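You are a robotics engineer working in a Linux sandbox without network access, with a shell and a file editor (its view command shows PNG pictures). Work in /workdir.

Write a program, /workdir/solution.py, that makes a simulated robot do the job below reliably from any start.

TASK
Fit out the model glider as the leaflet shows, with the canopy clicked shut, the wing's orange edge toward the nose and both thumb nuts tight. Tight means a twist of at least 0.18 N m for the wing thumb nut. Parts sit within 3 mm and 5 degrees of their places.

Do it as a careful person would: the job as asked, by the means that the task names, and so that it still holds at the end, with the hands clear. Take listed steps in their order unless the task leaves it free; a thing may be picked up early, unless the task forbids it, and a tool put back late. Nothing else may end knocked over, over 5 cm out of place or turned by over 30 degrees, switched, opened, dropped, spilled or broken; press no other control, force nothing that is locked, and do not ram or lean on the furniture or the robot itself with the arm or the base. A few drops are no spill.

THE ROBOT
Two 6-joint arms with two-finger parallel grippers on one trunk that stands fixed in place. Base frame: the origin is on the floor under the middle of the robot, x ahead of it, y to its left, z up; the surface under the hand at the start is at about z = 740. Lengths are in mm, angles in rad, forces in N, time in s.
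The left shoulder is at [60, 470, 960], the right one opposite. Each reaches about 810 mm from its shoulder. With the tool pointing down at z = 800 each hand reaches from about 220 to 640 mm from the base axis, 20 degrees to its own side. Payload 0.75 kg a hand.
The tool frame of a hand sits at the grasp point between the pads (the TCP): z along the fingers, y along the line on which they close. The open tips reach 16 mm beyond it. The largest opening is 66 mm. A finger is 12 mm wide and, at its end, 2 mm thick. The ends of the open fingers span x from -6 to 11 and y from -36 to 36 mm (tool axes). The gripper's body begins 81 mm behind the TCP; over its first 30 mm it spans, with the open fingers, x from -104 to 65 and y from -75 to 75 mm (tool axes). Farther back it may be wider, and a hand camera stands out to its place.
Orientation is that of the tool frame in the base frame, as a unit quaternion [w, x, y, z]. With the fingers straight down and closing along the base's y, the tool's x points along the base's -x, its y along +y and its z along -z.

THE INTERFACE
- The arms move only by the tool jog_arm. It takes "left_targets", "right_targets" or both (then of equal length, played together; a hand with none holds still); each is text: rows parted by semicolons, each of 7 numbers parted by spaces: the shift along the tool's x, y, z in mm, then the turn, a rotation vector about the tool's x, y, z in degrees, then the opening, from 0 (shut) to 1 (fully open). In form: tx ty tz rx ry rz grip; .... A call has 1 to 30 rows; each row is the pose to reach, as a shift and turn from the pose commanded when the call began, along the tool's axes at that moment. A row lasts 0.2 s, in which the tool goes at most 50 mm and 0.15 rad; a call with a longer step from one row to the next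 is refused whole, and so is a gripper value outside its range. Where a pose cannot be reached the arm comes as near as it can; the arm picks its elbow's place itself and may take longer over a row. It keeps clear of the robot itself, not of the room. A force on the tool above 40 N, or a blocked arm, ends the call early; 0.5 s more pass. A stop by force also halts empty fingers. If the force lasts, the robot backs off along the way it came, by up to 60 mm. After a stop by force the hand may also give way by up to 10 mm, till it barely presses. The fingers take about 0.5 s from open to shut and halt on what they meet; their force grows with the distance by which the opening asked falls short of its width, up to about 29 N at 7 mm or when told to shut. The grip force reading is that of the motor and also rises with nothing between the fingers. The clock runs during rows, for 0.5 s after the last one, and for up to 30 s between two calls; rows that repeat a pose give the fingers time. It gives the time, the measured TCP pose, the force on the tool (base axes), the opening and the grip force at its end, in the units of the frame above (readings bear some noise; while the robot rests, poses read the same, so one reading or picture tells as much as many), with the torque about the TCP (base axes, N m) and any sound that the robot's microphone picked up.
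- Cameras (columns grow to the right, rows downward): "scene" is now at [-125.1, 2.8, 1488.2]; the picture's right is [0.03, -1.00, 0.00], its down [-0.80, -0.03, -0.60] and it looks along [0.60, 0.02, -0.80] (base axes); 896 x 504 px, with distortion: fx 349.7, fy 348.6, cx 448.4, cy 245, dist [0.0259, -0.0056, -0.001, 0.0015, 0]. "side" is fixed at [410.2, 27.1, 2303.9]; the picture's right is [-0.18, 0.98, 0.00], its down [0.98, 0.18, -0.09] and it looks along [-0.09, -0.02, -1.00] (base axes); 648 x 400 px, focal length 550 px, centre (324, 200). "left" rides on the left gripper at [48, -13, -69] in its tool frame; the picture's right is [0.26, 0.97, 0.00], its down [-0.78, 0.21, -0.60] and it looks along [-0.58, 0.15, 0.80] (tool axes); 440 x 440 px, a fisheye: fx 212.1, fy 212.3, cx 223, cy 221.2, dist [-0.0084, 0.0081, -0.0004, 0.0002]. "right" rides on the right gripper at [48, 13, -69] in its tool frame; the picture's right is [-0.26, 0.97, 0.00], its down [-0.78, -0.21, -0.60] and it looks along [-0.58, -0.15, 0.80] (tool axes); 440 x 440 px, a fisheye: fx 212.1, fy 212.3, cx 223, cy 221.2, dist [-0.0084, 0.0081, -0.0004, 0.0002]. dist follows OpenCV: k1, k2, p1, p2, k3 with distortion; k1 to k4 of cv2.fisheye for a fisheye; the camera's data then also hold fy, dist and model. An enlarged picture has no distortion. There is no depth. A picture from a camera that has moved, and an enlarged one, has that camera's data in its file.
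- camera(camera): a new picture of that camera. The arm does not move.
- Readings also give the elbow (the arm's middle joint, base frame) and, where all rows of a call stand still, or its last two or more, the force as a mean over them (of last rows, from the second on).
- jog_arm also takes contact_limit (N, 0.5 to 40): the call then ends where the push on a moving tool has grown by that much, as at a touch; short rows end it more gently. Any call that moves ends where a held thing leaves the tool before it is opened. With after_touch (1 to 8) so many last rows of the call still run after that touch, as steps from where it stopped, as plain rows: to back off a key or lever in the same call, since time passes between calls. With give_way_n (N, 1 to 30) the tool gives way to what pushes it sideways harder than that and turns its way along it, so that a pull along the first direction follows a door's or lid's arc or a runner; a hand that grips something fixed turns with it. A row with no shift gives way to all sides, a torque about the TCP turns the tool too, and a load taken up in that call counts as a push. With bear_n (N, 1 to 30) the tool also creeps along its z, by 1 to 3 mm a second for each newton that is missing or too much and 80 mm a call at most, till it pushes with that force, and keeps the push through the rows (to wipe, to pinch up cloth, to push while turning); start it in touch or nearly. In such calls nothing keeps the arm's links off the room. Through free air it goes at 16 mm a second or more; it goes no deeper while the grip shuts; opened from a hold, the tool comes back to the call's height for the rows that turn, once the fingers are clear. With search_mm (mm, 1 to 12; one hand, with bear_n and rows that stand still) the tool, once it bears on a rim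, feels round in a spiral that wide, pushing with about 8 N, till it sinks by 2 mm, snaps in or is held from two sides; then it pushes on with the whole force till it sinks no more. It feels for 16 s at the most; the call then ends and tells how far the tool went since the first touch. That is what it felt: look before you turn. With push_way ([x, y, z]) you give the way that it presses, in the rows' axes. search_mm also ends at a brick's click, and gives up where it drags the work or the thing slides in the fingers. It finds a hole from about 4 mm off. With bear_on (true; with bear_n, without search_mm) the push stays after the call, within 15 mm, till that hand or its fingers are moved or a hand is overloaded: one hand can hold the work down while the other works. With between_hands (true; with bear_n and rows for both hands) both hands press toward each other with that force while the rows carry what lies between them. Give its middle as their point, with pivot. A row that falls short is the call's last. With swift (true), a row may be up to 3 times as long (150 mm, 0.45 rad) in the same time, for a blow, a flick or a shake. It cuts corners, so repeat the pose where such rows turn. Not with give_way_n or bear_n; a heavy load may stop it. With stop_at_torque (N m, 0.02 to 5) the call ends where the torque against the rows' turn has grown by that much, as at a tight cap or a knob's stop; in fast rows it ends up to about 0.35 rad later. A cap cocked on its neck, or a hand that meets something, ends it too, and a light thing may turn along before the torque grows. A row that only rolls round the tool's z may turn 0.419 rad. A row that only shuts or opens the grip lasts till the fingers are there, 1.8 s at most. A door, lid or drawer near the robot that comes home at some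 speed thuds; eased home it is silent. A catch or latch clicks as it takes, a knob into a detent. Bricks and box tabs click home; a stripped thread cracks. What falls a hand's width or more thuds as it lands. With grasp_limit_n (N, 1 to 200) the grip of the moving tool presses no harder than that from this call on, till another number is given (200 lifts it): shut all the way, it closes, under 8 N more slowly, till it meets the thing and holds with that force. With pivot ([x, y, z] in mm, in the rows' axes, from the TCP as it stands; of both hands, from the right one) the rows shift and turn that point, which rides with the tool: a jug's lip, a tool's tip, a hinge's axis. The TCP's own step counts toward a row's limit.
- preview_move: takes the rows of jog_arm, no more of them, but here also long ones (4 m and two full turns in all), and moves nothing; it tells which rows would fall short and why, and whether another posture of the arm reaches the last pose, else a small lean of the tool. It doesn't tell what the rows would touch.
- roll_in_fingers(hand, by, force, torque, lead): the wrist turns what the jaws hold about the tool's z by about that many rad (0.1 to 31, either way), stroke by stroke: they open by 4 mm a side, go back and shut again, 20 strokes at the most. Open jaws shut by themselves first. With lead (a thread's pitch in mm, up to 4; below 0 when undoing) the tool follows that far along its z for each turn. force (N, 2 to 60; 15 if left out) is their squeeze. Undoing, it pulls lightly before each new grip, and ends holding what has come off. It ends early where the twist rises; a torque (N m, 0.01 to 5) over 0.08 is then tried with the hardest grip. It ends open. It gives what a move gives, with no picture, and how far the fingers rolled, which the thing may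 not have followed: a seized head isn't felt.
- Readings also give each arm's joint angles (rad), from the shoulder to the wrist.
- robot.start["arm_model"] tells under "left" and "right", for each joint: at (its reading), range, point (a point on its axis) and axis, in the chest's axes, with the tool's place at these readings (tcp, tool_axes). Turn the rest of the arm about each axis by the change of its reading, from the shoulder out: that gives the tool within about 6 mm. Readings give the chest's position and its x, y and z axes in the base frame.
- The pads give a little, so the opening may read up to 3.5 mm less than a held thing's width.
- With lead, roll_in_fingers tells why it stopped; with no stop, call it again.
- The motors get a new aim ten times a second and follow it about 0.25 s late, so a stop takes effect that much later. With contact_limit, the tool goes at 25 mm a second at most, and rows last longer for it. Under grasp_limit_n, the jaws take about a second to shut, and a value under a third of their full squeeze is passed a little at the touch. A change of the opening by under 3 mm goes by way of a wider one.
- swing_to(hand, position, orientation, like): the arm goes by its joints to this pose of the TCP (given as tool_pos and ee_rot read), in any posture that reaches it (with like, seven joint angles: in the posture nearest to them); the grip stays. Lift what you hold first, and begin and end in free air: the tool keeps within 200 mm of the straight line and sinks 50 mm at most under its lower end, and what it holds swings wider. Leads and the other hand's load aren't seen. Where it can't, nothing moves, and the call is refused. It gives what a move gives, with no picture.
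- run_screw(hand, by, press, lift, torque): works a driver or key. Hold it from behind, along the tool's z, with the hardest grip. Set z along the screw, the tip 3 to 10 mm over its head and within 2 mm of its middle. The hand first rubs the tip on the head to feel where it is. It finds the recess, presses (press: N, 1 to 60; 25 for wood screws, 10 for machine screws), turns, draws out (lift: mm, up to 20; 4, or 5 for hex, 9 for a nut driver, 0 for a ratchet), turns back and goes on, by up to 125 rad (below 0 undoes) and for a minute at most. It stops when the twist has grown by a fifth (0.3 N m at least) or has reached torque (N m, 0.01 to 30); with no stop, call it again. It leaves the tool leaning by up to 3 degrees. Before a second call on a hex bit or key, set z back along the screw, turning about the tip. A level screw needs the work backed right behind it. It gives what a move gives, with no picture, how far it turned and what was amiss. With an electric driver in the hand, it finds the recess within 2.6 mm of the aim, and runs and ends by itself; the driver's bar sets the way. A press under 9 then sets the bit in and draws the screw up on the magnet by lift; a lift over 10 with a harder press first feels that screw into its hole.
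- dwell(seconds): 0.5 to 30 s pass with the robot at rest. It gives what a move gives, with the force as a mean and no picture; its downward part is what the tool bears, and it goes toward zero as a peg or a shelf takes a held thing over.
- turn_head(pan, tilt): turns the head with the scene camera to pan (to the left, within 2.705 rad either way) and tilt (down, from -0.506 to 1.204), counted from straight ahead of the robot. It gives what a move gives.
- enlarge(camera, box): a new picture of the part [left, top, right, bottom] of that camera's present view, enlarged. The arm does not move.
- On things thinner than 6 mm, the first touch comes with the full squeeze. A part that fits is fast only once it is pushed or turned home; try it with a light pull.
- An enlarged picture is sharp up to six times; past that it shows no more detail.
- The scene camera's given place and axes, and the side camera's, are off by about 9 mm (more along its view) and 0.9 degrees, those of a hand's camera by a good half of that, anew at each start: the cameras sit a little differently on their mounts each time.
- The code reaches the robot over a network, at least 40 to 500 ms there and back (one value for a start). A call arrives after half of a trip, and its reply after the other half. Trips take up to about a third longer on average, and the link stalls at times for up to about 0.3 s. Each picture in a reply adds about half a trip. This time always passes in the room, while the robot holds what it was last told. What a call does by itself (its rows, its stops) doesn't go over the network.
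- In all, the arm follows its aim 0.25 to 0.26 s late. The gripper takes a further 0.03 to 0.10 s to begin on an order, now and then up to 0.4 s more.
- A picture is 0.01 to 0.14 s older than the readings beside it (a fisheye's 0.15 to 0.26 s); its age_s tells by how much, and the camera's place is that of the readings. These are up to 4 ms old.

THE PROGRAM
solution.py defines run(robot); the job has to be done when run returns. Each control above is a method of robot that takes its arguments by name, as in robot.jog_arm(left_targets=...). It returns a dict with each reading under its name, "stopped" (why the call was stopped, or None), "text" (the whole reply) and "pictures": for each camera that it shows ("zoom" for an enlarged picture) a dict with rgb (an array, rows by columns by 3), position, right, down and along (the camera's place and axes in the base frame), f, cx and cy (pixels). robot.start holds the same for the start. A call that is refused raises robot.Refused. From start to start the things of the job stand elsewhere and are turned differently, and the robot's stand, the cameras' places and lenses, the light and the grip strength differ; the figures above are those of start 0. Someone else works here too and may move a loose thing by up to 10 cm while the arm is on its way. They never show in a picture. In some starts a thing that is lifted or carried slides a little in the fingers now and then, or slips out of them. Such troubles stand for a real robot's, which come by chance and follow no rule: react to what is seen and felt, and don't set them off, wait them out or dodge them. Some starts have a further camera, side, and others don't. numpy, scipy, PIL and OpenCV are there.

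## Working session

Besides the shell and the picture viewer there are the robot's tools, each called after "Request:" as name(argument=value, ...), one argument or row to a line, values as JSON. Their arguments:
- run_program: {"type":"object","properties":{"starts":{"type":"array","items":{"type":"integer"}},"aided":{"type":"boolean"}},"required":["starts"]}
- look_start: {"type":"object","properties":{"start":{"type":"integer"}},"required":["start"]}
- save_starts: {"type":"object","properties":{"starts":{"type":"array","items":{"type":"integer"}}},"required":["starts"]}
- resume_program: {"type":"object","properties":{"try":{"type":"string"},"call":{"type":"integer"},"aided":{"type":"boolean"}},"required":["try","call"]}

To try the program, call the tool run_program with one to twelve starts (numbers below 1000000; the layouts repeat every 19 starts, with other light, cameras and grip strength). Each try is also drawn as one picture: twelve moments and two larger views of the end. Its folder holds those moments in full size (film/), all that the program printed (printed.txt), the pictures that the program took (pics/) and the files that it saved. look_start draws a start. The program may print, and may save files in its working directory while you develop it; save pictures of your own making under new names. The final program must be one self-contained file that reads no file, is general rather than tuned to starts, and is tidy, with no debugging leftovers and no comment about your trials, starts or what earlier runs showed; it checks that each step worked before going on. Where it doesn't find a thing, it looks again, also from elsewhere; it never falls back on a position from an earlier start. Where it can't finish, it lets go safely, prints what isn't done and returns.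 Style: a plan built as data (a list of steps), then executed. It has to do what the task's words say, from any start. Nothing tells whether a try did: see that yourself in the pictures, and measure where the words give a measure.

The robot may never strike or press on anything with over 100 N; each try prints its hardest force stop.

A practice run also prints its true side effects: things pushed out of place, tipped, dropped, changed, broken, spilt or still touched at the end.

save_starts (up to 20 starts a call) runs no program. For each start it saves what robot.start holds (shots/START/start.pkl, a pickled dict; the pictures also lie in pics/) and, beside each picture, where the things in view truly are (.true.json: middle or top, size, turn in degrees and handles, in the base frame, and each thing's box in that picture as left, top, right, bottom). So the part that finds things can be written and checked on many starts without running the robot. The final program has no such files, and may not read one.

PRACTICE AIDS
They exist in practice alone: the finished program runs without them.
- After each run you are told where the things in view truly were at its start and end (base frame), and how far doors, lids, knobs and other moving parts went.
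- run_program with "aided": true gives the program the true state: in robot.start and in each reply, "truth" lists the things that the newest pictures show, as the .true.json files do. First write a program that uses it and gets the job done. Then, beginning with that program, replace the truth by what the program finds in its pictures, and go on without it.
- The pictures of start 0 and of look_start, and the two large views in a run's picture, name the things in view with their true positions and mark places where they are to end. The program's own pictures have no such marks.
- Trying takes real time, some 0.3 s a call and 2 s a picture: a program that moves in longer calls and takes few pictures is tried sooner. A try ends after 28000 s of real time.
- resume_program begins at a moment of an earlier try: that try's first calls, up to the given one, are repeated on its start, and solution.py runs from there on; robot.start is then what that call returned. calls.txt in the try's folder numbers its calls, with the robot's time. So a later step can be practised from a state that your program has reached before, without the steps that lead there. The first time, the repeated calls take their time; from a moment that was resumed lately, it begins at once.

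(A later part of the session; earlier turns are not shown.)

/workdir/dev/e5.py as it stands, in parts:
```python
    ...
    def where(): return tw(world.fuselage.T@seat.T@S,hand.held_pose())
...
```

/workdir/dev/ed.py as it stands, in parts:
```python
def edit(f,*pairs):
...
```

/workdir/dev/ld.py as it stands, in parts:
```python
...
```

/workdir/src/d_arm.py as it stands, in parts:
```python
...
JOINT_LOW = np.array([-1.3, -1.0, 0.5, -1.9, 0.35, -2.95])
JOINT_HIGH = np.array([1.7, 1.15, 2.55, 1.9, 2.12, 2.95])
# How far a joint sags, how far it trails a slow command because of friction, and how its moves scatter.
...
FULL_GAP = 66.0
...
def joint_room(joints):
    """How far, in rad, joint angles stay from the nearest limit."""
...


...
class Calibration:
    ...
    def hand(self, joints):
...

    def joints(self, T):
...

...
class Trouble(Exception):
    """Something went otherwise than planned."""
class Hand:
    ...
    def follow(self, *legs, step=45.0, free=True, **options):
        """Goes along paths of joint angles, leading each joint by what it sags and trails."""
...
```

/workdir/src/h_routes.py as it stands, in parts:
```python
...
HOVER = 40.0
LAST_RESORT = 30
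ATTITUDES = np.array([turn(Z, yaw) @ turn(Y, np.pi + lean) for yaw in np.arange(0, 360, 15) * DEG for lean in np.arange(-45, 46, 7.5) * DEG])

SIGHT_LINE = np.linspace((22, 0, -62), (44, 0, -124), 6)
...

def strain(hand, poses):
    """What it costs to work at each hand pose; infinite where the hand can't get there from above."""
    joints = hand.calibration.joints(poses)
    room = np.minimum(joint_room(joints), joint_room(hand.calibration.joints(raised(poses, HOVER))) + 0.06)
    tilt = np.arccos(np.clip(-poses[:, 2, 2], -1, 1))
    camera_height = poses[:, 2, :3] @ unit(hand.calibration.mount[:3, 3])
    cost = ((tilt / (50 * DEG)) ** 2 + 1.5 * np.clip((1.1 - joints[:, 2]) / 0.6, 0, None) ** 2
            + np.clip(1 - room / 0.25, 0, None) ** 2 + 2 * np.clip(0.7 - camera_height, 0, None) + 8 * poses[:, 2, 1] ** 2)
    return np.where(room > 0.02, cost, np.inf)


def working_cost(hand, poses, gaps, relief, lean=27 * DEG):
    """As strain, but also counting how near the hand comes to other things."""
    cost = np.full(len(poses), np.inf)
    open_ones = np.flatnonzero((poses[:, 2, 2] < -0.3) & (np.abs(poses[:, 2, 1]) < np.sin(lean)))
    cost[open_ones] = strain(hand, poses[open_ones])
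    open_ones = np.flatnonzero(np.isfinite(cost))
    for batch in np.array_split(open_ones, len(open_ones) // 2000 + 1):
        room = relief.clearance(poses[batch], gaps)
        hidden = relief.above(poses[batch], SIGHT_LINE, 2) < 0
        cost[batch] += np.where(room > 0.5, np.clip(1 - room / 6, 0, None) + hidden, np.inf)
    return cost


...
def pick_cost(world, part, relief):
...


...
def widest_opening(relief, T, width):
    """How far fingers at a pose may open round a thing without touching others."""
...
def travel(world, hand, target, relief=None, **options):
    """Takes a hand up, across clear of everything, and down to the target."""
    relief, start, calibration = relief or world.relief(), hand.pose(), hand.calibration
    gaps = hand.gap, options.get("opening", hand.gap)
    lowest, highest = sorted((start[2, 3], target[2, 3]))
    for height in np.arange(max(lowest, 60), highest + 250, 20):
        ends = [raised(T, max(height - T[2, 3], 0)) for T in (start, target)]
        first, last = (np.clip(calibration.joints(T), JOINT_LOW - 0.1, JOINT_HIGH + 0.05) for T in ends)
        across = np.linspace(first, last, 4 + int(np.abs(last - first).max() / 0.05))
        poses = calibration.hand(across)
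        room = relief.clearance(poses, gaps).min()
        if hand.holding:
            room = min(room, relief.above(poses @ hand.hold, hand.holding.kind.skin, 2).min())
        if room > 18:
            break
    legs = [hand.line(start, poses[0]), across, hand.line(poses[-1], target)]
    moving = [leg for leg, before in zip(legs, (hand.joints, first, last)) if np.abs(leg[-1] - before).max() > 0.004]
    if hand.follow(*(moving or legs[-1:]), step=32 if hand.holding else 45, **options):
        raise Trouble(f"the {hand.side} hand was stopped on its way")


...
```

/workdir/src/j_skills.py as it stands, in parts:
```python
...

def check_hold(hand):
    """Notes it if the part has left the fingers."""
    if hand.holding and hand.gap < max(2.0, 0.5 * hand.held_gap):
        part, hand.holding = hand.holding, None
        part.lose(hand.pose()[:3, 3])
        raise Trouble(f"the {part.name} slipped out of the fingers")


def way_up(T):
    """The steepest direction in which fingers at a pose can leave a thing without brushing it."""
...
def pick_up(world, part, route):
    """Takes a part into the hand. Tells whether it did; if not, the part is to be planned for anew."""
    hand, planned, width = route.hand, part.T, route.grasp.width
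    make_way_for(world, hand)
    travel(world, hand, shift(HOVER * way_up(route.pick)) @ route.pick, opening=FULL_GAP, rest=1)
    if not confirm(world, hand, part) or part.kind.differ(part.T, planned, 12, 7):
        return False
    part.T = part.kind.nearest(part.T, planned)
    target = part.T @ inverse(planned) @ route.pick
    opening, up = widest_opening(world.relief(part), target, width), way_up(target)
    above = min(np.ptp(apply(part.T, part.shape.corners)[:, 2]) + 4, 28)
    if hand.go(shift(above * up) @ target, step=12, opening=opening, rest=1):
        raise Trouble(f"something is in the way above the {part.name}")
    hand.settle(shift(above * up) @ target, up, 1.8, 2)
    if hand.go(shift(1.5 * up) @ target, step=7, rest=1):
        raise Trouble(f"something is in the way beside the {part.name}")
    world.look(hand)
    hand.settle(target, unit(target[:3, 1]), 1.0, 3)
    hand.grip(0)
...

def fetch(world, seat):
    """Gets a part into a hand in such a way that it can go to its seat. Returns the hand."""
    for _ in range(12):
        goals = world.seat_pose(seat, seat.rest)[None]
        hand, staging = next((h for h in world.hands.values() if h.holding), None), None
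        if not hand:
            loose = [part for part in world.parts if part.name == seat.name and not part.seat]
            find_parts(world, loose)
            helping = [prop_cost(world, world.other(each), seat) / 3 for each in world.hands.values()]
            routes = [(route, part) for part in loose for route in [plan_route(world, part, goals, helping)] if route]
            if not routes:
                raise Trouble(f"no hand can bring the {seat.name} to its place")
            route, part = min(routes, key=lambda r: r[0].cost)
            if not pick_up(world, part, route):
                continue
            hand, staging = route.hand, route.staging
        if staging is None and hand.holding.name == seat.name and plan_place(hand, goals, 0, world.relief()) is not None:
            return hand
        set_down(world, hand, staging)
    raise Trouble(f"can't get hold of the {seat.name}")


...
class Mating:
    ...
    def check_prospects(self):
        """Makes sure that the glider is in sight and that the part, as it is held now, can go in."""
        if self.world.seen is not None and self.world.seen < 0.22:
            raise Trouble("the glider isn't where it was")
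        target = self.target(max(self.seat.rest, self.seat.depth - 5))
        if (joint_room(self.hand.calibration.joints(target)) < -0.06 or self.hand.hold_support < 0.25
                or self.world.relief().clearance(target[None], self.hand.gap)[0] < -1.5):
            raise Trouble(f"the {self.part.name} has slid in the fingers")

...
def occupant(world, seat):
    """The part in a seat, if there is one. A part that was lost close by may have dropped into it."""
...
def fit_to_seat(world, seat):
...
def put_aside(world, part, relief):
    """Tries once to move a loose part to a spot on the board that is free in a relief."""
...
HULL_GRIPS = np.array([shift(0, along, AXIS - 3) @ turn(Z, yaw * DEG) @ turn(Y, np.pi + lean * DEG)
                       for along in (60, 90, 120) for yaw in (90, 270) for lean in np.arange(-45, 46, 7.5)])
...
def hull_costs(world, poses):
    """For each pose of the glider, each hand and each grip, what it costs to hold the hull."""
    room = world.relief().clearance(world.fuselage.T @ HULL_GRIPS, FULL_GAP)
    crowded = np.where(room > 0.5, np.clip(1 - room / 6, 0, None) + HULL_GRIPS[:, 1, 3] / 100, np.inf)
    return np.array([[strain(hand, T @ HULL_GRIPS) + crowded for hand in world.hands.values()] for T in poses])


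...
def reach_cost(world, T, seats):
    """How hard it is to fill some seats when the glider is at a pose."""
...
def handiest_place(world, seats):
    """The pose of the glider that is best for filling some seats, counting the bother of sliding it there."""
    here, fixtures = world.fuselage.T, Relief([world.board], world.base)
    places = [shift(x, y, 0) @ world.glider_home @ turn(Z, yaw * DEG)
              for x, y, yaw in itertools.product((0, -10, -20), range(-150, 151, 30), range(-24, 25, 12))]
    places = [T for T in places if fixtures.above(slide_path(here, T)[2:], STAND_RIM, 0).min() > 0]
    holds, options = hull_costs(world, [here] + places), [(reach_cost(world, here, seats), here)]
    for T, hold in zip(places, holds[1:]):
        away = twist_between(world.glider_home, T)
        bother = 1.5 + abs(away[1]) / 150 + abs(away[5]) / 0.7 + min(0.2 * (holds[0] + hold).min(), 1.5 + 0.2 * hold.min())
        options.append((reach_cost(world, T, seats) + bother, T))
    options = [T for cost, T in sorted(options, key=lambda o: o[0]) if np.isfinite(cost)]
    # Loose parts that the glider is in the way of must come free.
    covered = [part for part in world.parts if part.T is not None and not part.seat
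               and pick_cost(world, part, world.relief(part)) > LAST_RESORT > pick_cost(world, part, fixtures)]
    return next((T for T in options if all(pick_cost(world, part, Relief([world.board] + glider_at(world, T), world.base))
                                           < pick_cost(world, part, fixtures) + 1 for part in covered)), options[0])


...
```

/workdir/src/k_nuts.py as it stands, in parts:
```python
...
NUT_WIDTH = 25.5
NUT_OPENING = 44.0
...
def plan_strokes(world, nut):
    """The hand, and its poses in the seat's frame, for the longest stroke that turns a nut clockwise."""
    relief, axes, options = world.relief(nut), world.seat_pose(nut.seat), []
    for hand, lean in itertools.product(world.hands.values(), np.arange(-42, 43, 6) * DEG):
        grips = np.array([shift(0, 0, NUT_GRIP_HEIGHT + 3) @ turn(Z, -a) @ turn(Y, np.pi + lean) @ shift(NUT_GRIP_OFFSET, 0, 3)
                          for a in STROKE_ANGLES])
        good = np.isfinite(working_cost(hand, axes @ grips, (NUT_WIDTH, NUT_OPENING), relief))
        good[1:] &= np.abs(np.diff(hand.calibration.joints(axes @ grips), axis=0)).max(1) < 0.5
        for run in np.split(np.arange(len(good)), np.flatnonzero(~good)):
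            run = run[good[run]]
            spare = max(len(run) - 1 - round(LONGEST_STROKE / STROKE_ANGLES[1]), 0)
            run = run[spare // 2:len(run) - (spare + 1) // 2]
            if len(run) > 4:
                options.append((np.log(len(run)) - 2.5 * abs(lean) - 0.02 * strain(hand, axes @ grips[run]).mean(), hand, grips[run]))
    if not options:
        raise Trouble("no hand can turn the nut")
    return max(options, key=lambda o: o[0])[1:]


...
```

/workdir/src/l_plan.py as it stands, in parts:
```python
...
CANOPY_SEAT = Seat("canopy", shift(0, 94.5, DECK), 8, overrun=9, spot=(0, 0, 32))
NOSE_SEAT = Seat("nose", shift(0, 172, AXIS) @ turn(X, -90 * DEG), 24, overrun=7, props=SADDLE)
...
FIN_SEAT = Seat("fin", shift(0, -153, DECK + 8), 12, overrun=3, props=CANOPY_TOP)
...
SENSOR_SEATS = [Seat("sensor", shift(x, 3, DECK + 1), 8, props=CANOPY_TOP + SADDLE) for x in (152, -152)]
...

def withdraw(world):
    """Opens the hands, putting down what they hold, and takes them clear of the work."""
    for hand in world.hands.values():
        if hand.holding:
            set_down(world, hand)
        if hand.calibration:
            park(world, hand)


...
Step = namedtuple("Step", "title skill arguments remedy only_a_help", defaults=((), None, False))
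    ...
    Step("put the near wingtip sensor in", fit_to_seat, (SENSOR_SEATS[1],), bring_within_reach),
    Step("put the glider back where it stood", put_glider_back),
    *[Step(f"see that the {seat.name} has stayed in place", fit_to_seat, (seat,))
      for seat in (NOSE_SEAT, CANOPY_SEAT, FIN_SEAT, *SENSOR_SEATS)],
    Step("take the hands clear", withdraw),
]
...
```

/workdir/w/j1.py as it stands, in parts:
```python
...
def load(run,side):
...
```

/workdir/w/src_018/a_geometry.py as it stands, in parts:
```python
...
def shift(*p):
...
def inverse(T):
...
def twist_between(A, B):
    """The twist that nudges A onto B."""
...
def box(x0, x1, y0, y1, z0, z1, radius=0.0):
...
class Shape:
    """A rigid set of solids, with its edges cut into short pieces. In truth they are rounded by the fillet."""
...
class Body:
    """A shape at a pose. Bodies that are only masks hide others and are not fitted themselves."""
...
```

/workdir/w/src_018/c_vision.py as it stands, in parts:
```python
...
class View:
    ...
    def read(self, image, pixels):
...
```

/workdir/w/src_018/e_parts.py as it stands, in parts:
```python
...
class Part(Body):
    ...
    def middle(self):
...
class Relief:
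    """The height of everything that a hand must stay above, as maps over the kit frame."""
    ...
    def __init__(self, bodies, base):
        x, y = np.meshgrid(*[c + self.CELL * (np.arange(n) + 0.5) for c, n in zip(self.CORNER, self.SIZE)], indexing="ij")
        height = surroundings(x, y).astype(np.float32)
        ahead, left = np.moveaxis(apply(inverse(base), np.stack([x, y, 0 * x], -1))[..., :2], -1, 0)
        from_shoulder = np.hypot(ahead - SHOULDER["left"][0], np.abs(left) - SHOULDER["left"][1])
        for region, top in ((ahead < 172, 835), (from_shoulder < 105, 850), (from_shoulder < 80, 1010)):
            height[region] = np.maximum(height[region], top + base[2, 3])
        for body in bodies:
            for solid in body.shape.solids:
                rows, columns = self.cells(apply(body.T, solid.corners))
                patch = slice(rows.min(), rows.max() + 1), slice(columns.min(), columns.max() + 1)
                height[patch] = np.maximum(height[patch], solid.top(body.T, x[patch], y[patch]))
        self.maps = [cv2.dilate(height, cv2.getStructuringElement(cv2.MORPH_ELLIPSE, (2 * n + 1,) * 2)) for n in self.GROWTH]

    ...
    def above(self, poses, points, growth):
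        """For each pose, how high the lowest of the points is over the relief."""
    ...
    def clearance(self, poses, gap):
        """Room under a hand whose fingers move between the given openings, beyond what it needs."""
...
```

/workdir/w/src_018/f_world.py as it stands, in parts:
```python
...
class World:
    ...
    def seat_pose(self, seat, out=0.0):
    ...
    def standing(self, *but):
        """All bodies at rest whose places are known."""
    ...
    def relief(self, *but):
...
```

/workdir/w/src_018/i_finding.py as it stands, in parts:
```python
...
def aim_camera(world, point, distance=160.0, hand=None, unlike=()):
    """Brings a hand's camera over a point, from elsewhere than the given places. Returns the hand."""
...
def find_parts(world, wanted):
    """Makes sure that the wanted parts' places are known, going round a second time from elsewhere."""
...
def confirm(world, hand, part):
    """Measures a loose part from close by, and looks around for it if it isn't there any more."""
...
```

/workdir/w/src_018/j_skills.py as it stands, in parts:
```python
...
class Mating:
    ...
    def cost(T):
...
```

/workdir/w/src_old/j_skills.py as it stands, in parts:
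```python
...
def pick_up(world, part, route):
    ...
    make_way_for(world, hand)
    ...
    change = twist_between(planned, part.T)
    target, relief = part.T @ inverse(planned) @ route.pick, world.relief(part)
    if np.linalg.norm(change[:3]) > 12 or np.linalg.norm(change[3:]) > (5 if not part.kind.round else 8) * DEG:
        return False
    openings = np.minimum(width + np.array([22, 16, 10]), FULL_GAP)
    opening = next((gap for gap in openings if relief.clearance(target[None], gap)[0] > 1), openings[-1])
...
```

```bash
cd /workdir; python3 -c "
import pickle
s=pickle.load(open('shots/0/start.pkl','rb'))
m=s['arm_model']['left']
print(m if not isinstance(m,dict) else {k:(v if k!='joints' else [(j.get('range'),j.get('axis')) for j in v]) for k,v in m.items()})
"; cat dev/ed.py; cat w/v1.py; cat w/u2.py; cat dev/wrap.py
```

```text
{'at': [0.87738, 0.1412, 0.0, 1.42401, 0.00017, 1.59855, 0.87424], 'range': [[-3.05433, 3.05433], [-1.81514, 1.22173], [0.0, 0.0], [0.03491, 3.10669], [-3.05433, 3.05433], [-1.8326, 2.19911], [-3.05433, 3.05433]], 'point': [[60.0, 470.0, -48.0], [60.0, 470.0, 0.0], [60.0, 470.0, 0.0], [124.7, 392.2, 288.6], [252.5, 238.4, 289.7], [316.4, 161.4, 290.3], [314.9, 163.2, 185.6]], 'axis': [[0.0, 0.0, -1.0], [0.7691, 0.6391, 0.0], [0.0, 0.0, 0.0], [0.7691, 0.6391, 0.0], [-0.6391, 0.7691, -0.0055], [0.7691, 0.6391, -0.0002], [0.0144, -0.017, 0.9998]], 'slides': [False, False, False, False, False, False, False], 'tcp': [313.6, 164.8, 90.6], 'tool_axes': [[-0.9999, 0.0023, 0.0136], [0.0025, 0.9999, 0.017], [-0.0136, 0.017, -0.9998]]}
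def edit(f,*pairs):
    s=open(f).read()
    for a,b in pairs:
        if isinstance(a,tuple):
            i=s.index(a[0]); j=s.index(a[1],i+1) if a[1] else len(s); s=s[:i]+b+s[j:]
        else:
            assert s.count(a)==1,(f,a,s.count(a)); s=s.replace(a,b)
    open(f,'w').write(s)
exec(open('/workdir/dev/ld.py').read())
def why(w,p):
    rel=w.relief(p); k=p.kind
    for h in w.hands.values():
        hands=(p.T@(k.symmetries@np.array([g.hand for g in k.grasps])[:,None])).reshape(-1,4,4)
        widths=np.repeat([g.width for g in k.grasps],len(k.symmetries))
        ok=(hands[:,2,2]<-0.3)&(np.abs(hands[:,2,1])<np.sin(27*DEG))
        hands,widths=hands[ok],widths[ok]
        J=h.calibration.joints(hands); room=joint_room(J); room2=joint_room(h.calibration.joints(raised(hands,HOVER)))+.06
        cl=np.array([[rel.above(T[None],np.vstack([(P+(0,g/2,0))*(1,s,1) for g in (wd,wd+10) for s in(-1,1)]),gr)[0]-m for P,gr,m in((FINGER_SKIN,0,0),(SHANK_SKIN,1,1))]+[rel.above(T[None],BODY_SKIN,2)[0]-4] for T,wd in zip(hands,widths)])
        score=np.minimum(np.minimum(room,room2)*50,cl.min(1))
        print(h.side,len(hands))
        for i in np.argsort(-score)[:8]: print('  z',hands[i,:3,2].round(2),'y',hands[i,:3,1].round(2),'w',widths[i],'room %.2f %.2f'%(room[i],room2[i]),'J',J[i].round(2),'cl',cl[i].round(1))
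if __name__=='__main__':
    w,_=undump(sys.argv[1])
    for p in w.parts:
        if p.name==sys.argv[2] and not p.seat: print(p.name,p.middle().round(1),p.T[:3,:3].round(2)); why(w,p)
    print([(p.name,p.middle().round()) for p in w.parts if p.T is not None])
exec(open('/workdir/dev/ld.py').read())
import re
for d in sorted(glob.glob('runs/018_start*'))+sorted(glob.glob('runs/017_start*'))[:0]:
    L=open(d+'/log.txt').read()
    for title,seats in (('bring the far wing',(NUT_SEATS[0],SENSOR_SEATS[0])),('put the far wingtip',SENSOR_SEATS)):
        m=re.search(r'\[(\d+) \d+\] ===== '+title,L)
        if not m: continue
        w,_=undump(d+'/ck/step%04d.pkl'%int(m[1])); t=time.time()
        g=handiest_place(w,seats); s=''
        if g is not w.fuselage.T:
            h,gr,leg=plan_slide(w,g); s=f'{h.side} {gr[:3,3]} {gr[:3,2]} leg {tw(shift(10,0,0),leg)[[0,1,5]]}'
            s+=' clear '+str([(p.name,round(pick_cost(w,p,w.relief(p)),1),round(pick_cost(w,p,relief_with(w,glider_at(w,g),p)),1)) for p in w.parts if not p.seat]).replace('np.float64','')
        print(d[-2:],int(d[-2:])%19,title[-8:],'here',tw(shift(10,0,0),w.fuselage.T)[[0,1,5]].round(),'%.1f'%reach_cost(w,w.fuselage.T,seats),'->',tw(shift(10,0,0),g)[[0,1,5]].round(),'%.1f'%reach_cost(w,g,seats),s,'%.0fs'%(time.time()-t),flush=True)

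import functools
def safe(f):
    def g(*a,**k):
        try: return f(*a,**k)
        except Exception as e: log('DEVERR',repr(e)[:100])
    return g
@safe
def ck(o,name):
    os.makedirs('ck',exist_ok=True); dump(o,'ck/%s%04d.pkl'%(name,ROB.n if ROB else 0))
def jpg(name,im): os.makedirs('ck',exist_ok=True); cv2.imwrite('ck/%04d_%s.jpg'%(ROB.n,name),im,[cv2.IMWRITE_JPEG_QUALITY,88])
def r1(v): return '['+' '.join('%.1f'%x for x in np.ravel(v)).replace('-0.0','0').replace('.0','')+']'
def r2(v): return '['+' '.join('%.2f'%x for x in np.ravel(v)).replace('0.','.')+']'
LASTZOOM=[None]
_zoom=World.zoom
def zoom(world,*a,**k): LASTZOOM[0]=_zoom(world,*a,**k); return LASTZOOM[0]
World.zoom=zoom
_look=World.look
def look(world,hand,view=None,**k):
    view=view or world.snap(hand); ck((world,hand.side,view),'look'); LASTZOOM[0]=view
    T0=hand.pose(); H0=hand.hold
    view=_look(world,hand,view,**k)
    @safe
    def rest():
        log('see',hand.side[0],'d',r1(tw(T0,hand.pose())),'fus',r1(tw(shift(10,0,0),world.fuselage.T)[[0,1,5]]),'sup',world.seen and float(world.seen),
            *(['hold',r1(tw(hand.pose()@H0,hand.held_pose())),hand.hold_support] if hand.holding else []))
        ck((world,hand.side,view,LASTZOOM[0] if hand.holding else None),'seen')
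    rest()
    return view
World.look=look
def fx(hand): return r1(hand.force)
def wrap_log(owner,name,fmt,pre=None):
    f=getattr(owner,name) if isinstance(owner,type) else globals()[name]
    def g(*a,**k):
        if pre: safe(pre)(*a,**k)
        t=time.process_time(); r=f(*a,**k); dt=time.process_time()-t; m=safe(fmt)(r,*a,**k)
        if m is not None: log(name,*m,*(['%.0fs'%dt] if dt>4 else []))
        return r
    setattr(owner,name,g) if isinstance(owner,type) else globals().__setitem__(name,g)
def lie(p): return None if p.T is None else r1(p.middle())+' up'+r2(p.T[2,:3])
def shot(world,part,view,tag):
    if part.T is not None and view is not None: jpg(tag+'_'+part.name,draw(view,[part],world.scenery(view,part),2))
wrap_log(None,'recognise',lambda r,w,p,v,pl:(shot(w,p,v,'rec'),(p.name,r1(pl),float(r),lie(p)))[1],lambda w,p,v,pl:ck((w,p,v,pl),'rec_'+p.name))
wrap_log(None,'confirm',lambda r,w,h,p:(shot(w,p,LASTZOOM[0],'con'),ck((w,p,LASTZOOM[0]),'con'),(p.name,r,lie(p),p.T is not None and w.support(p,LASTZOOM[0])))[2])
wrap_log(None,'plan_route',lambda r,w,p,*g:(p.name,None) if r is None else (p.name,float(r.cost),r.hand.side,'z',r2(r.pick[:3,2]),'w',r.grasp.width,'stage',None if r.staging is None else r1(r.staging[:3,3])+r2(r.staging[2,:3])))
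wrap_log(None,'pick_up',lambda r,w,p,ro:(p.name,r,'gap',ro.hand.gap,fx(ro.hand)))
wrap_log(None,'set_down',lambda r,w,h,*a:(h.side,))
wrap_log(None,'press_on',lambda r,*a:(r.side,r1(r.pose()[:3,3]),'z',r2(r.pose()[:3,2]),fx(r)))
wrap_log(None,'plan_strokes',lambda r,*a:(r[0].side,len(r[1]),'lean',round(angle_between(r[1][0][:3,2],-Z)/DEG)))
wrap_log(None,'turn_nut',lambda r,w,h,s,g,o,sn:('out',float(o),'angle %.0f twist %.2f friction %.2f'%(r[0]/DEG,r[1],np.mean(h.idle_twists))))
wrap_log(None,'slide_glider',lambda r,w,g:(r1(tw(g,w.fuselage.T)),))
wrap_log(None,'plan_slide',lambda r,w,g:(r1(tw(shift(10,0,0),g)),r[0].side,r1(r[1][:3,3]),r2(r[1][:3,2]),'leg',r1(tw(shift(10,0,0),r[2]))))
wrap_log(None,'handiest_place',lambda r,w,s:(r is w.fuselage.T,r1(tw(shift(10,0,0),r))))
wrap_log(None,'put_aside',lambda r,w,p,re:(p.name,lie(p)))
wrap_log(World,'relocate',lambda r,w,*a:(r,r1(tw(shift(10,0,0),w.fuselage.T))))
wrap_log(World,'move_glider',lambda r,w,T:(r1(tw(shift(10,0,0),T)),fx(w.hands['left']),fx(w.hands['right'])) if sys._getframe(3).f_code.co_name=='drag_glider' else None)
def _ms(r,w,h,p):
    home=p.T; p.T=r.T; safe(shot)(w,p,LASTZOOM[0],'seat'); p.T=home; ck((w,p,LASTZOOM[0]),'seat')
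    return (p.name,'sup %.2f out %.1f beside %.1f turned %.1f'%r[:4])
wrap_log(None,'measure_seating',_ms)
def ms(m): return (r1(m.offset()),'rot',r1(tw(m.target(m.out()),m.hand.pose())[3:]),'F',fx(m.hand))
for n in('look','line_up','try_mouth','feel_for_mouth','push_home','back_off'): wrap_log(Mating,n,lambda r,m,*a:ms(m))
wrap_log(Hand,'push',lambda r,h,way,d,**k:(h.side[0],float(d),r1(h.pose()[:3,3]),fx(h)))
wrap_log(Hand,'creep',lambda r,h,T,*a,**k:(h.side[0],r1(tw(T,h.pose())),fx(h)) if r else None)
wrap_log(Hand,'grip',lambda r,h,o,**k:(float(o),h.gap,r1(h.pose()[:3,3])))
wrap_log(Hand,'twist',lambda r,h,a:(r,'gap',h.gap,r1(h.pose()[:3,3]),'yaw %.3f'%np.arctan2(*h.pose()[1::-1,1]),fx(h)))
@safe
def report(world):
    for t in true_parts(START):
        ps=[p for p in world.parts if p.name==t.name and p.T is not None]
        p=min(ps,key=lambda p:np.linalg.norm(p.middle()-t.middle())) if ps else None
        log('FOUND',t.name,'tilt',t.tilt,*(('MISSING',) if p is None else (r1(p.middle()-t.middle()),'tilt',round(angle_between(p.T[:3,2],Z)/DEG))))
def cheat(world):
    for t in true_parts(START):
        p=[p for p in world.parts if p.name==t.name and p.T is None][0]; p.T=t.T
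        if t.tilt>45: p.T=p.kind.resting(-Z if t.tilt>150 else Y if p.name=='sensor' else X,0.4,*t.middle()[:2],0 if (np.abs(t.middle()[:2])<BOARD_HALF).all() else -12)
    for p in world.parts:
        if p.T is None: p.T=HOLDERS[p.name]
        p.expected=False
class TimeUp(BaseException): pass
LIMIT=[1e9]
_jog=Hand.jog
def jog(h,*a,**k):
    if ROB.t>LIMIT[0]: raise TimeUp()
    return _jog(h,*a,**k)
Hand.jog=jog
def attempt(world,skill,*a):
    try: skill(world,*a)
    except (Trouble,ROB.Refused) as e: log('TROUBLE',repr(e)); return str(e)
    except Exception as e: log('TROUBLE',traceback.format_exc()); return repr(e)[:80]
_carry_out=carry_out
def carry_out(world,step):
    log('=====',step.title); ck((world,step.title),'step')
    r=_carry_out(world,step)
    if step.title.startswith('see where'): report(world)
    ROB.save(); return r
_run=run
# the plan holds the unwrapped skills
PLAN=[s._replace(skill=globals()[s.skill.__name__]) for s in PLAN]
def run(robot):
    global PLAN,ATTEMPTS
    robot=Rec(robot); t0=time.time(); PLAN,ATTEMPTS,LIMIT[0]=choose(PLAN)
    try: _run(robot)
    except TimeUp: log('TIME UP'); print('time up')
    finally: robot.save(); log('wall',time.time()-t0,robot.wall,time.process_time())
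def only(plan,*words,find=False):
    keep=[s for s in plan[2:-1] if any(w in s.title for w in words)]
    return plan[:1]+(plan[1:2] if find else [Step('cheat',cheat)])+keep+plan[-1:]
```

```bash
cd /workdir; cat src/b_models.py; cat dev/full.py; cat dev/ld.py; ls runs 2>/dev/null | tail -5; ls -d try* */ 2>/dev/null | head -30
```

```text
# ---------------------------------------------------------------- the kit and the hands

COLOURS = dict(wood=(200, 160, 100), table=(150, 143, 136), white=(220, 215, 205), grey=(70, 70, 70),
               mat=(48, 47, 46), black=(35, 33, 32), hole=(25, 22, 20), finger=(22, 20, 18), orange=(205, 90, 30),
               red=(170, 35, 30), blue=(55, 85, 160), green=(50, 120, 65), gold=(200, 165, 75), steel=(128, 124, 116))
FISHEYE_FIELD = 1.06
TABLE_HEIGHT = 740
BOARD_HALF = np.array([135, 430])
BOARD_THICKNESS = 12

TABLE = Shape(("table", box(-222, 500, -535, 740, -40, -BOARD_THICKNESS - 0.02)),
              ("mat", box(-195, 163, -200, 177, -20, -BOARD_THICKNESS - 0.01)))
BOARD = Shape(
    ("wood", box(-135, 135, -429.5, 429.5, -BOARD_THICKNESS, 0, 1.5)),
    *[("black", box(-128, -72, y - 5, y + 5, 0, 10, 1)) for y in (-110, 110)],
    *[("black", box(x - 5, x + 5, -295, -245, 0, 10, 1)) for x in (0, 80)],
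    ("grey", box(-110, -70, -410, -310, 0, 10)),
    *[("hole", disc((-90, y, 10), 5.1)) for y in (-390, -330)],
    ("black", box(75, 105, 310, 322, 0, 50, 1.5)),
    ("steel", lathe([(322, 5.5), (344, 5.5)], (90, 0, 34), Y, 12)))

# The platform that the robot stands on, in the base frame.
PLATFORM = Shape(("grey", box(-400, 174, -600, 600, TABLE_HEIGHT, 835)))

DECK = 75
AXIS = 57.7


def below_deck(corners):
    return np.minimum(corners, (np.inf, np.inf, DECK - 0.3))


FUSELAGE = Shape(
    ("grey", box(-45, 45, -70, 110, 0, 14, 1.5)),
    ("black", box(-6, 6, -5, 50, 14, 40, 1)),
    ("white", below_deck(lathe([(-30, 23.8), (153.5, 23.8), (172, 16.1)], (0, 0, AXIS), Y, 32))),
    ("white", below_deck(np.vstack([lathe([(-30, 23)], (0, 0, AXIS), Y), lathe([(-84, 10)], (0, 0, 63), Y)]))),
    ("white", np.vstack([lathe([(-84, 10)], (0, 0, 63), Y), lathe([(-180, 8)], (0, 0, 64), Y)])),
    ("steel", lathe([(172, 6), (195, 6), (196, 5)], (0, 0, AXIS), Y)),
    ("white", box(-21.5, 21.5, 30, 152, DECK - 8, DECK - 0.2)),
    *[("white", box(x, x + 3, 41, 148, DECK - 0.2, 82.8)) for x in (-16.5, 13.5)],
    *[("white", box(-13.5, 13.5, y, y + 3, DECK - 0.2, 82.8)) for y in (41, 73, 117, 145)],
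    ("white", box(-46, 46, -34, 24, 69, DECK, 1.5)),
    *[("steel", lathe([(DECK, 3), (98, 3), (99, 2)], (x, -5, 0), sides=12)) for x in (-30, 30)],
    ("white", box(-14, 14, -178, -128, 68, DECK, 1.5)),
    *[("steel", lathe([(DECK, 2.5), (94, 2.5), (95, 1.5)], (0, y, 0), sides=12)) for y in (-165, -141)])

WING = Shape(
    ("white", slab(rounded([(-60, -28.2), (60, -28.2), (180, -12.3), (180, 28), (-180, 28), (-180, -12.3)],
                           [0, 0, 11.6, 18.8, 18.8, 11.6]), 0, 9, 2.9, 2.9)),
    ("orange", box(-157.5, 157.5, 19, 28.3, -0.3, 9.3, 2)),
    *[("orange", box(x, x + 24, -15, 21, 8, 9.2)) for x in (-132, 108)],
    *[("hole", disc((x, 0, 9), 3.3)) for x in (-30, 30)],
    *[("hole", disc((x, 8, 9), 4.2)) for x in (-152, 152)])
TAILPLANE = Shape(
    ("white", slab(rounded(rectangle(-65, 65, -23, 23), 11.6), 0, 8, 2.4, 2.4)),
    *[("hole", disc((0, y, z), 2.6)) for y in (-12, 12) for z in (0.25, 8)])
FIN = Shape(
    ("orange", box(-6.4, 6.4, -23, 23, 0, 13.5)),
    ("orange", slab(rounded([(-23, 12.5), (23, 12.5), (-6, 75), (-30, 75)], [0, 0, 3.6, 3.6]),
                    -3.2, 3.2, 1.5, 1.5)[:, [2, 0, 1]]))
NOSE = Shape(
    ("orange", lathe([(0, 16.1), (16.4, 16.1), (26, 15.3), (36, 12.9), (45, 8.6), (51.4, 2.8)], sides=24)),
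    ("hole", disc((0, 0, 0.25), 6.3)))
CANOPY = Shape(("black", slab(rounded(rectangle(-20, 20, -57, 57), 8.5), 0, 32, 0, 7)))
NUT = Shape(
    ("red", lathe([(5, 12.9), (15, 12.9)], sides=24)),
    ("red", lathe([(0, 7), (5, 7)], sides=12)),
    *[("hole", disc((0, 0, z), 3.2)) for z in (0.25, 15)])
SENSOR = Shape(
    ("steel", lathe([(0, 3), (1, 4), (8, 4)], sides=12)),
    ("steel", lathe([(8, 9.8), (20, 9.8)], sides=6)),
    ("steel", lathe([(20, 8), (29, 8), (30, 7)], sides=16)),
    ("green", lathe([(22, 8.15), (27.5, 8.15)], sides=16)),
    ("brass", lathe([(30, 3), (36, 3)], sides=12)))


def block(material, length):
    return Shape((material, box(-13, 13, -length / 2, length / 2, 0, 24)), fillet=1.1)


# A hand's pose is that of the point midway between its fingertips, with the tool's axes.
TIP = shift(3.6, 0, 15)


def frustum(near, far):
    """Corners between two cross-sections of a finger, each as (x0, x1, y0, y1, z) in the tool frame."""
    return np.array([(x, y, s[4]) for s in (near, far) for x in s[:2] for y in s[2:4]]) - TIP[:3, 3]


FINGER = frustum((-1.3, 8.6, 0, 1.6, 16), (-20.4, 18.5, 5.2, 24, -35))
KNUCKLE = frustum((-20.5, 18.6, 5.1, 24.1, -34), (-30, 32, 6, 29, -48)), frustum((-30, 32, 6, 29, -48), (-27, 27, 7, 29, -81))
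PALM = Shape(("finger", frustum((-40, -30, -130, 130, -57), (-40, -30, -130, 130, -130))))


def finger_pair(gap, *solids):
    return Shape(*[("finger", (corners + (0, gap / 2, 0)) * (1, side, 1)) for corners in solids for side in (-1, 1)])


def skin(corners, spacing):
    """Points on the surface of a solid with eight corners that are ordered like those of a frustum."""
    c = np.reshape(corners, (2, 2, 2, 3))
    counts = [int(np.linalg.norm(np.diff(c, axis=k), axis=-1).max() / spacing) + 2 for k in range(3)]
    grid = np.stack(np.meshgrid(*[np.linspace(0, 1, n) for n in counts], indexing="ij"), -1).reshape(-1, 3)
    a, b, d = (np.c_[1 - t, t] for t in grid[((grid == 0) | (grid == 1)).any(1)].T)
    return np.einsum("ni,nj,nk,ijkc->nc", a, b, d, c)


FINGER_SKIN = skin(frustum((-1.3, 8.6, 0, 1.6, 16), (-8.8, 12.5, 2, 10.4, -4)), 5)
SHANK_SKIN = np.vstack([skin(frustum((-8.8, 12.5, 2, 10.4, -4), (-20.4, 18.5, 5.2, 24, -35)), 10),
                        skin(KNUCKLE[1], 14)])
BODY_SKIN = np.vstack([skin(frustum((-30, 30, -75, 75, -79), (-38, 38, -75, 75, -115)), 20),
                       skin(frustum((44, 67, -24, 24, -66), (44, 69, -24, 24, -92)), 20),
                       skin(frustum((-108, -68, -23, 23, -96), (-122, -40, -23, 23, -145)), 20),
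                       skin(frustum((-45, 35, -35, 35, -130), (-45, 45, -40, 40, -235)), 30)])
BACKDROP = Shape(("table", box(-900, 900, -900, 900, 150, 160)))
def choose(plan): return plan,3,2900
# offline: src + harness in one namespace
import sys,glob,os
sys.path.insert(0,'/workdir/dev')
for f in sorted(glob.glob('/workdir/src/*.py'))+['/workdir/dev/harness.py']: exec(compile(open(f).read(),f,'exec'))
from mont import mont
def log(*a): print(*[round(x,2) if isinstance(x,float) else x for x in a])
def pic(f):
    d=json.load(open(f[:-4]+'.json')); d['rgb']=cv2.imread(f)[...,::-1].copy(); return d
def replay_zoom(d,view):
    zs=[f for f in sorted(glob.glob(d+'/pics/*_zoom.json')) if np.linalg.norm(np.array(json.load(open(f))['position'])-view.given[:3,3])<.45]
    zs=[f[:-5]+'.png' for f in zs]
    def zoom(world,hand,v,point,span):
        c=View(pic(zs.pop(0) if len(zs)>1 else zs[0])); c.T,c.masks=v.T@inverse(v.given)@c.given,v.masks; World.lastzoom=c; return c
    World.zoom=zoom; return len(zs)
_undump=undump
def undump(f):
    r=_undump(f)
    for p in r[0].parts:
        if not hasattr(p,'expected'): p.expected=p.holder is not None; p.holder=HOLDERS.get(p.name)
    return r
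019_start88
019_start90
019_start91
019_start92
020_start0
dev/
pics/
runs/
shots/
src/
start0/
w/
```

```bash
cd /workdir; mkdir -p bak; cp -r src bak/src_019; cat > w/e30.py <<'EOF'
exec(open('dev/ed.py').read())
edit('src/d_arm.py',('[1.7, 1.15, 2.55, 1.9, 2.12, 2.95]','[1.7, 1.15, 2.6, 1.9, 2.12, 2.95]'))
edit('src/e_parts.py',('(from_shoulder < 80, 1010)','(from_shoulder < 92, 1010)'))
edit('src/h_routes.py',
('LAST_RESORT = 30\n','MARGINAL = 8\nLAST_RESORT = 40\n'),
('''def strain(hand, poses):''','''def overdraft(shortfall, allowed):
    """What it costs to fall short of a safety margin: much for a little, and infinite beyond what is allowed."""
    return np.where(shortfall < 0, 0, np.where(shortfall < allowed, MARGINAL * (1 + shortfall / allowed), np.inf))


def tightness(clearance):
    """What it costs a hand to have so little room."""
    return np.clip(1 - clearance / 6, 0, None) + overdraft(0.5 - clearance, 3)


def strain(hand, poses):'''),
('    return np.where(room > 0.02, cost, np.inf)\n','    return cost + overdraft(0.02 - room, 0.07)\n'),
('''        room = relief.clearance(poses[batch], gaps)
        hidden = relief.above(poses[batch], SIGHT_LINE, 2) < 0
        cost[batch] += np.where(room > 0.5, np.clip(1 - room / 6, 0, None) + hidden, np.inf)
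''','''        hidden = relief.above(poses[batch], SIGHT_LINE, 2) < 0
        cost[batch] += tightness(relief.clearance(poses[batch], gaps)) + hidden
'''),
('''    if hand.follow(*(moving or legs[-1:]), step=32 if hand.holding else 45, **options):
        raise Trouble(f"the {hand.side} hand was stopped on its way")
''','''    stopped = hand.follow(*(moving or legs[-1:]), step=32 if hand.holding else 45, **options)
    if stopped:
        raise Trouble(f"the {hand.side} hand was stopped on its way ({stopped})")
'''))
edit('src/j_skills.py',
('''    target = part.T @ inverse(planned) @ route.pick
    opening, up = widest_opening(world.relief(part), target, width), way_up(target)
''','''    target, relief = part.T @ inverse(planned) @ route.pick, world.relief(part)
    opening, up = widest_opening(relief, target, width), way_up(target)
    target = shift(np.clip(0.5 - relief.clearance(target[None], (width, opening))[0], 0, 3) * up) @ target
'''),
('''def fetch(world, seat):''','''def hard_to_get_at(world, part):
    return part.T is not None and pick_cost(world, part, world.relief(part)) > MARGINAL


def get_at(world, part):
    """Looks closely at a part that is hard to pick up, and moves aside a loose neighbour that is to blame."""
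    if not confirm(world, aim_camera(world, part.middle(), 70), part) or not hard_to_get_at(world, part):
        return
    neighbours = [other for other in world.parts if other is not part and other.T is not None and not other.seat
                  and np.linalg.norm(other.middle() - part.middle()) < other.kind.radius + 130]
    costs = [max(pick_cost(world, part, world.relief(part, other)), pick_cost(world, other, world.relief(other))) for other in neighbours]
    if min(costs, default=np.inf) < MARGINAL:
        other = neighbours[int(np.argmin(costs))]
        put_aside(world, other, Relief(world.standing(other) + [Body(ELBOW_ROOM, shift(part.middle()))], world.base))


def fetch(world, seat):'''),
('''    for _ in range(12):
        goals = world.seat_pose(seat, seat.rest)[None]
''','''    for number in range(12):
        goals = world.seat_pose(seat, seat.rest)[None]
'''),
('''            find_parts(world, loose)
            helping''','''            find_parts(world, loose)
            if number % 3 == 0 and all(hard_to_get_at(world, part) for part in loose):
                get_at(world, loose[0])
                find_parts(world, loose)
            helping'''),
('''def check_hold(hand):''','''ELBOW_ROOM = Shape(("table", box(-60, 60, -60, 60, 0, 10)))


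def check_hold(hand):'''),
('''(joint_room(self.hand.calibration.joints(target)) < -0.06 or''','''(joint_room(self.hand.calibration.joints(target)) < -0.09 or'''),
('''self.hand.gap)[0] < -1.5):''','''self.hand.gap)[0] < -4):'''),
('''    room = world.relief().clearance(world.fuselage.T @ HULL_GRIPS, FULL_GAP)
    crowded = np.where(room > 0.5, np.clip(1 - room / 6, 0, None) + HULL_GRIPS[:, 1, 3] / 100, np.inf)
''','''    crowded = tightness(world.relief().clearance(world.fuselage.T @ HULL_GRIPS, FULL_GAP)) + HULL_GRIPS[:, 1, 3] / 100
'''),
(('''    holds, options = hull_costs(''','''    # Loose parts that'''),'''    holds, options = hull_costs(world, [here, world.glider_home] + places), [(reach_cost(world, here, seats), here)]
    for T, hold in zip(places, holds[2:]):
        # The glider goes only where one grip takes it, and one grip takes it back.
        grips = np.maximum(holds[:2], hold).min((1, 2))
        if grips.max() < MARGINAL:
            away = twist_between(world.glider_home, T)
            options.append((reach_cost(world, T, seats) + 1.5 + abs(away[1]) / 150 + abs(away[5]) / 0.7 + 0.3 * grips.mean(), T))
    options = [T for _, T in sorted(options, key=lambda o: o[0])]
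'''),
('''    covered = [part for part in world.parts if part.T is not None and not part.seat
               and pick_cost(world, part, world.relief(part)) > LAST_RESORT > pick_cost(world, part, fixtures)]
''','''    covered = [part for part in world.parts if not part.seat and hard_to_get_at(world, part) and pick_cost(world, part, fixtures) < MARGINAL]
'''))
edit('src/k_nuts.py',('good = np.isfinite(working_cost(hand, axes @ grips, (NUT_WIDTH, NUT_OPENING), relief))','good = working_cost(hand, axes @ grips, (NUT_WIDTH, NUT_OPENING), relief) < MARGINAL'))
edit('src/l_plan.py',
('''def withdraw(world):''','''def look_over(world, *seats):
    """Fits again what has been found out of place, then checks that every one of the seats is still filled."""
    for seat in [seat for seat in seats if not occupant(world, seat)] + list(seats):
        fit_to_seat(world, seat)


def withdraw(world):'''),
('''    Step("put the glider back where it stood", put_glider_back),
    *[Step(f"see that the {seat.name} has stayed in place", fit_to_seat, (seat,))
      for seat in (NOSE_SEAT, CANOPY_SEAT, FIN_SEAT, *SENSOR_SEATS)],
''','''    Step("put the glider back where it stood", put_glider_back),
    Step("see that all has stayed in place", look_over, (NOSE_SEAT, CANOPY_SEAT, FIN_SEAT, *SENSOR_SEATS)),
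'''))
EOF
python3 w/e30.py; sed -n 1,60p src/a_geometry.py; grep -n "class Shape" -A40 src/a_geometry.py
```

```text
"""Fits out the model glider as the leaflet shows.

The kit, its parts and the grippers are described as convex solids. Fitting their edges to the
pictures tells where the parts lie, how they sit in the fingers and where the hands truly are.
Lengths are in mm. The kit frame has its origin in the middle of the board's top, x away from the
robot, y toward the glider's nose and z up.
"""
import itertools
import re
from collections import defaultdict, namedtuple

import cv2
import numpy as np
from scipy.linalg import block_diag
from scipy.spatial import ConvexHull, KDTree
from scipy.spatial.transform import Rotation

X, Y, Z = np.eye(3)
DEG = np.pi / 180


# ---------------------------------------------------------------- rigid motions

def skew(v):
    return np.array([[0, -v[2], v[1]], [v[2], 0, -v[0]], [-v[1], v[0], 0.0]])


def rotation(vector):
    return cv2.Rodrigues(np.asarray(vector, float))[0]


def rotvec(R):
    return Rotation.from_matrix(R[:3, :3]).as_rotvec()


def pose(R=None, p=(0, 0, 0)):
    T = np.eye(4)
    if R is not None:
        T[:3, :3] = R[:3, :3]
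    T[:3, 3] = p
    return T


def shift(*p):
    return pose(None, np.ravel(p))


def turn(axis, angle):
    return pose(rotation(np.asarray(axis, float) * angle))


def inverse(T):
    return pose(T[:3, :3].T, -T[:3, :3].T @ T[:3, 3])


def apply(T, points):
    return np.asarray(points, float) @ T[:3, :3].T + T[:3, 3]


def nudge(T, twist):
182:class Shape:
183-    """A rigid set of solids, with its edges cut into short pieces. In truth they are rounded by the fillet."""
184-
185-    def __init__(self, *solids, fillet=0.0):
186-        self.fillet = fillet
187-        self.solids = [Solid(material, corners) for material, corners in solids]
188-        self.corners = np.vstack([s.corners for s in self.solids])
189-        self.middles = np.array([s.middle for s in self.solids])
190-        self.radii = np.array([s.radius for s in self.solids])
191-        pieces, normals, first = [], [], 0
192-        for number, solid in enumerate(self.solids):
193-            for i, j, one, other in solid.edges():
194-                count = int(np.linalg.norm(solid.corners[i] - solid.corners[j]) / 15) + 1
195-                for k in range(count):
196-                    pieces.append((number, first + i, first + j, k / count, (k + 1) / count))
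197-                    normals.append((one, other))
198-            first += len(solid.corners)
199-        pieces = np.array(pieces)
200-        self.edge_solid = pieces[:, 0].astype(int)
201-        self.edge_ends = pieces[:, 1:3].astype(int)
202-        self.edge_span = pieces[:, 3:]
203-        self.edge_normals = np.array(normals)
204-        self.edge_sharp = (self.edge_normals[:, 0] * self.edge_normals[:, 1]).sum(1) < np.cos(55 * DEG)
205-
206-    def along_edges(self, pieces, fraction):
207-        a, b = self.corners[self.edge_ends[pieces].T]
208-        low, high = self.edge_span[pieces].T
209-        return a + (b - a) * (low + (high - low) * fraction)[:, None]
210-
211-    def depth_inside(self, points, margin):
212-        """How deep the deepest of the points lies in the shape grown by margin."""
213-        deepest = 0.0
214-        near = np.linalg.norm(points[:, None] - self.middles, axis=2) < self.radii + margin
215-        for k in np.flatnonzero(near.any(0)):
216-            planes = self.solids[k].planes
217-            deepest = max(deepest, margin - (points[near[:, k]] @ planes[:, :3].T + planes[:, 3]).max(1).min())
218-        return deepest
219-
220-
221-class Body:
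222-    """A shape at a pose. Bodies that are only masks hide others and are not fitted themselves."""
```

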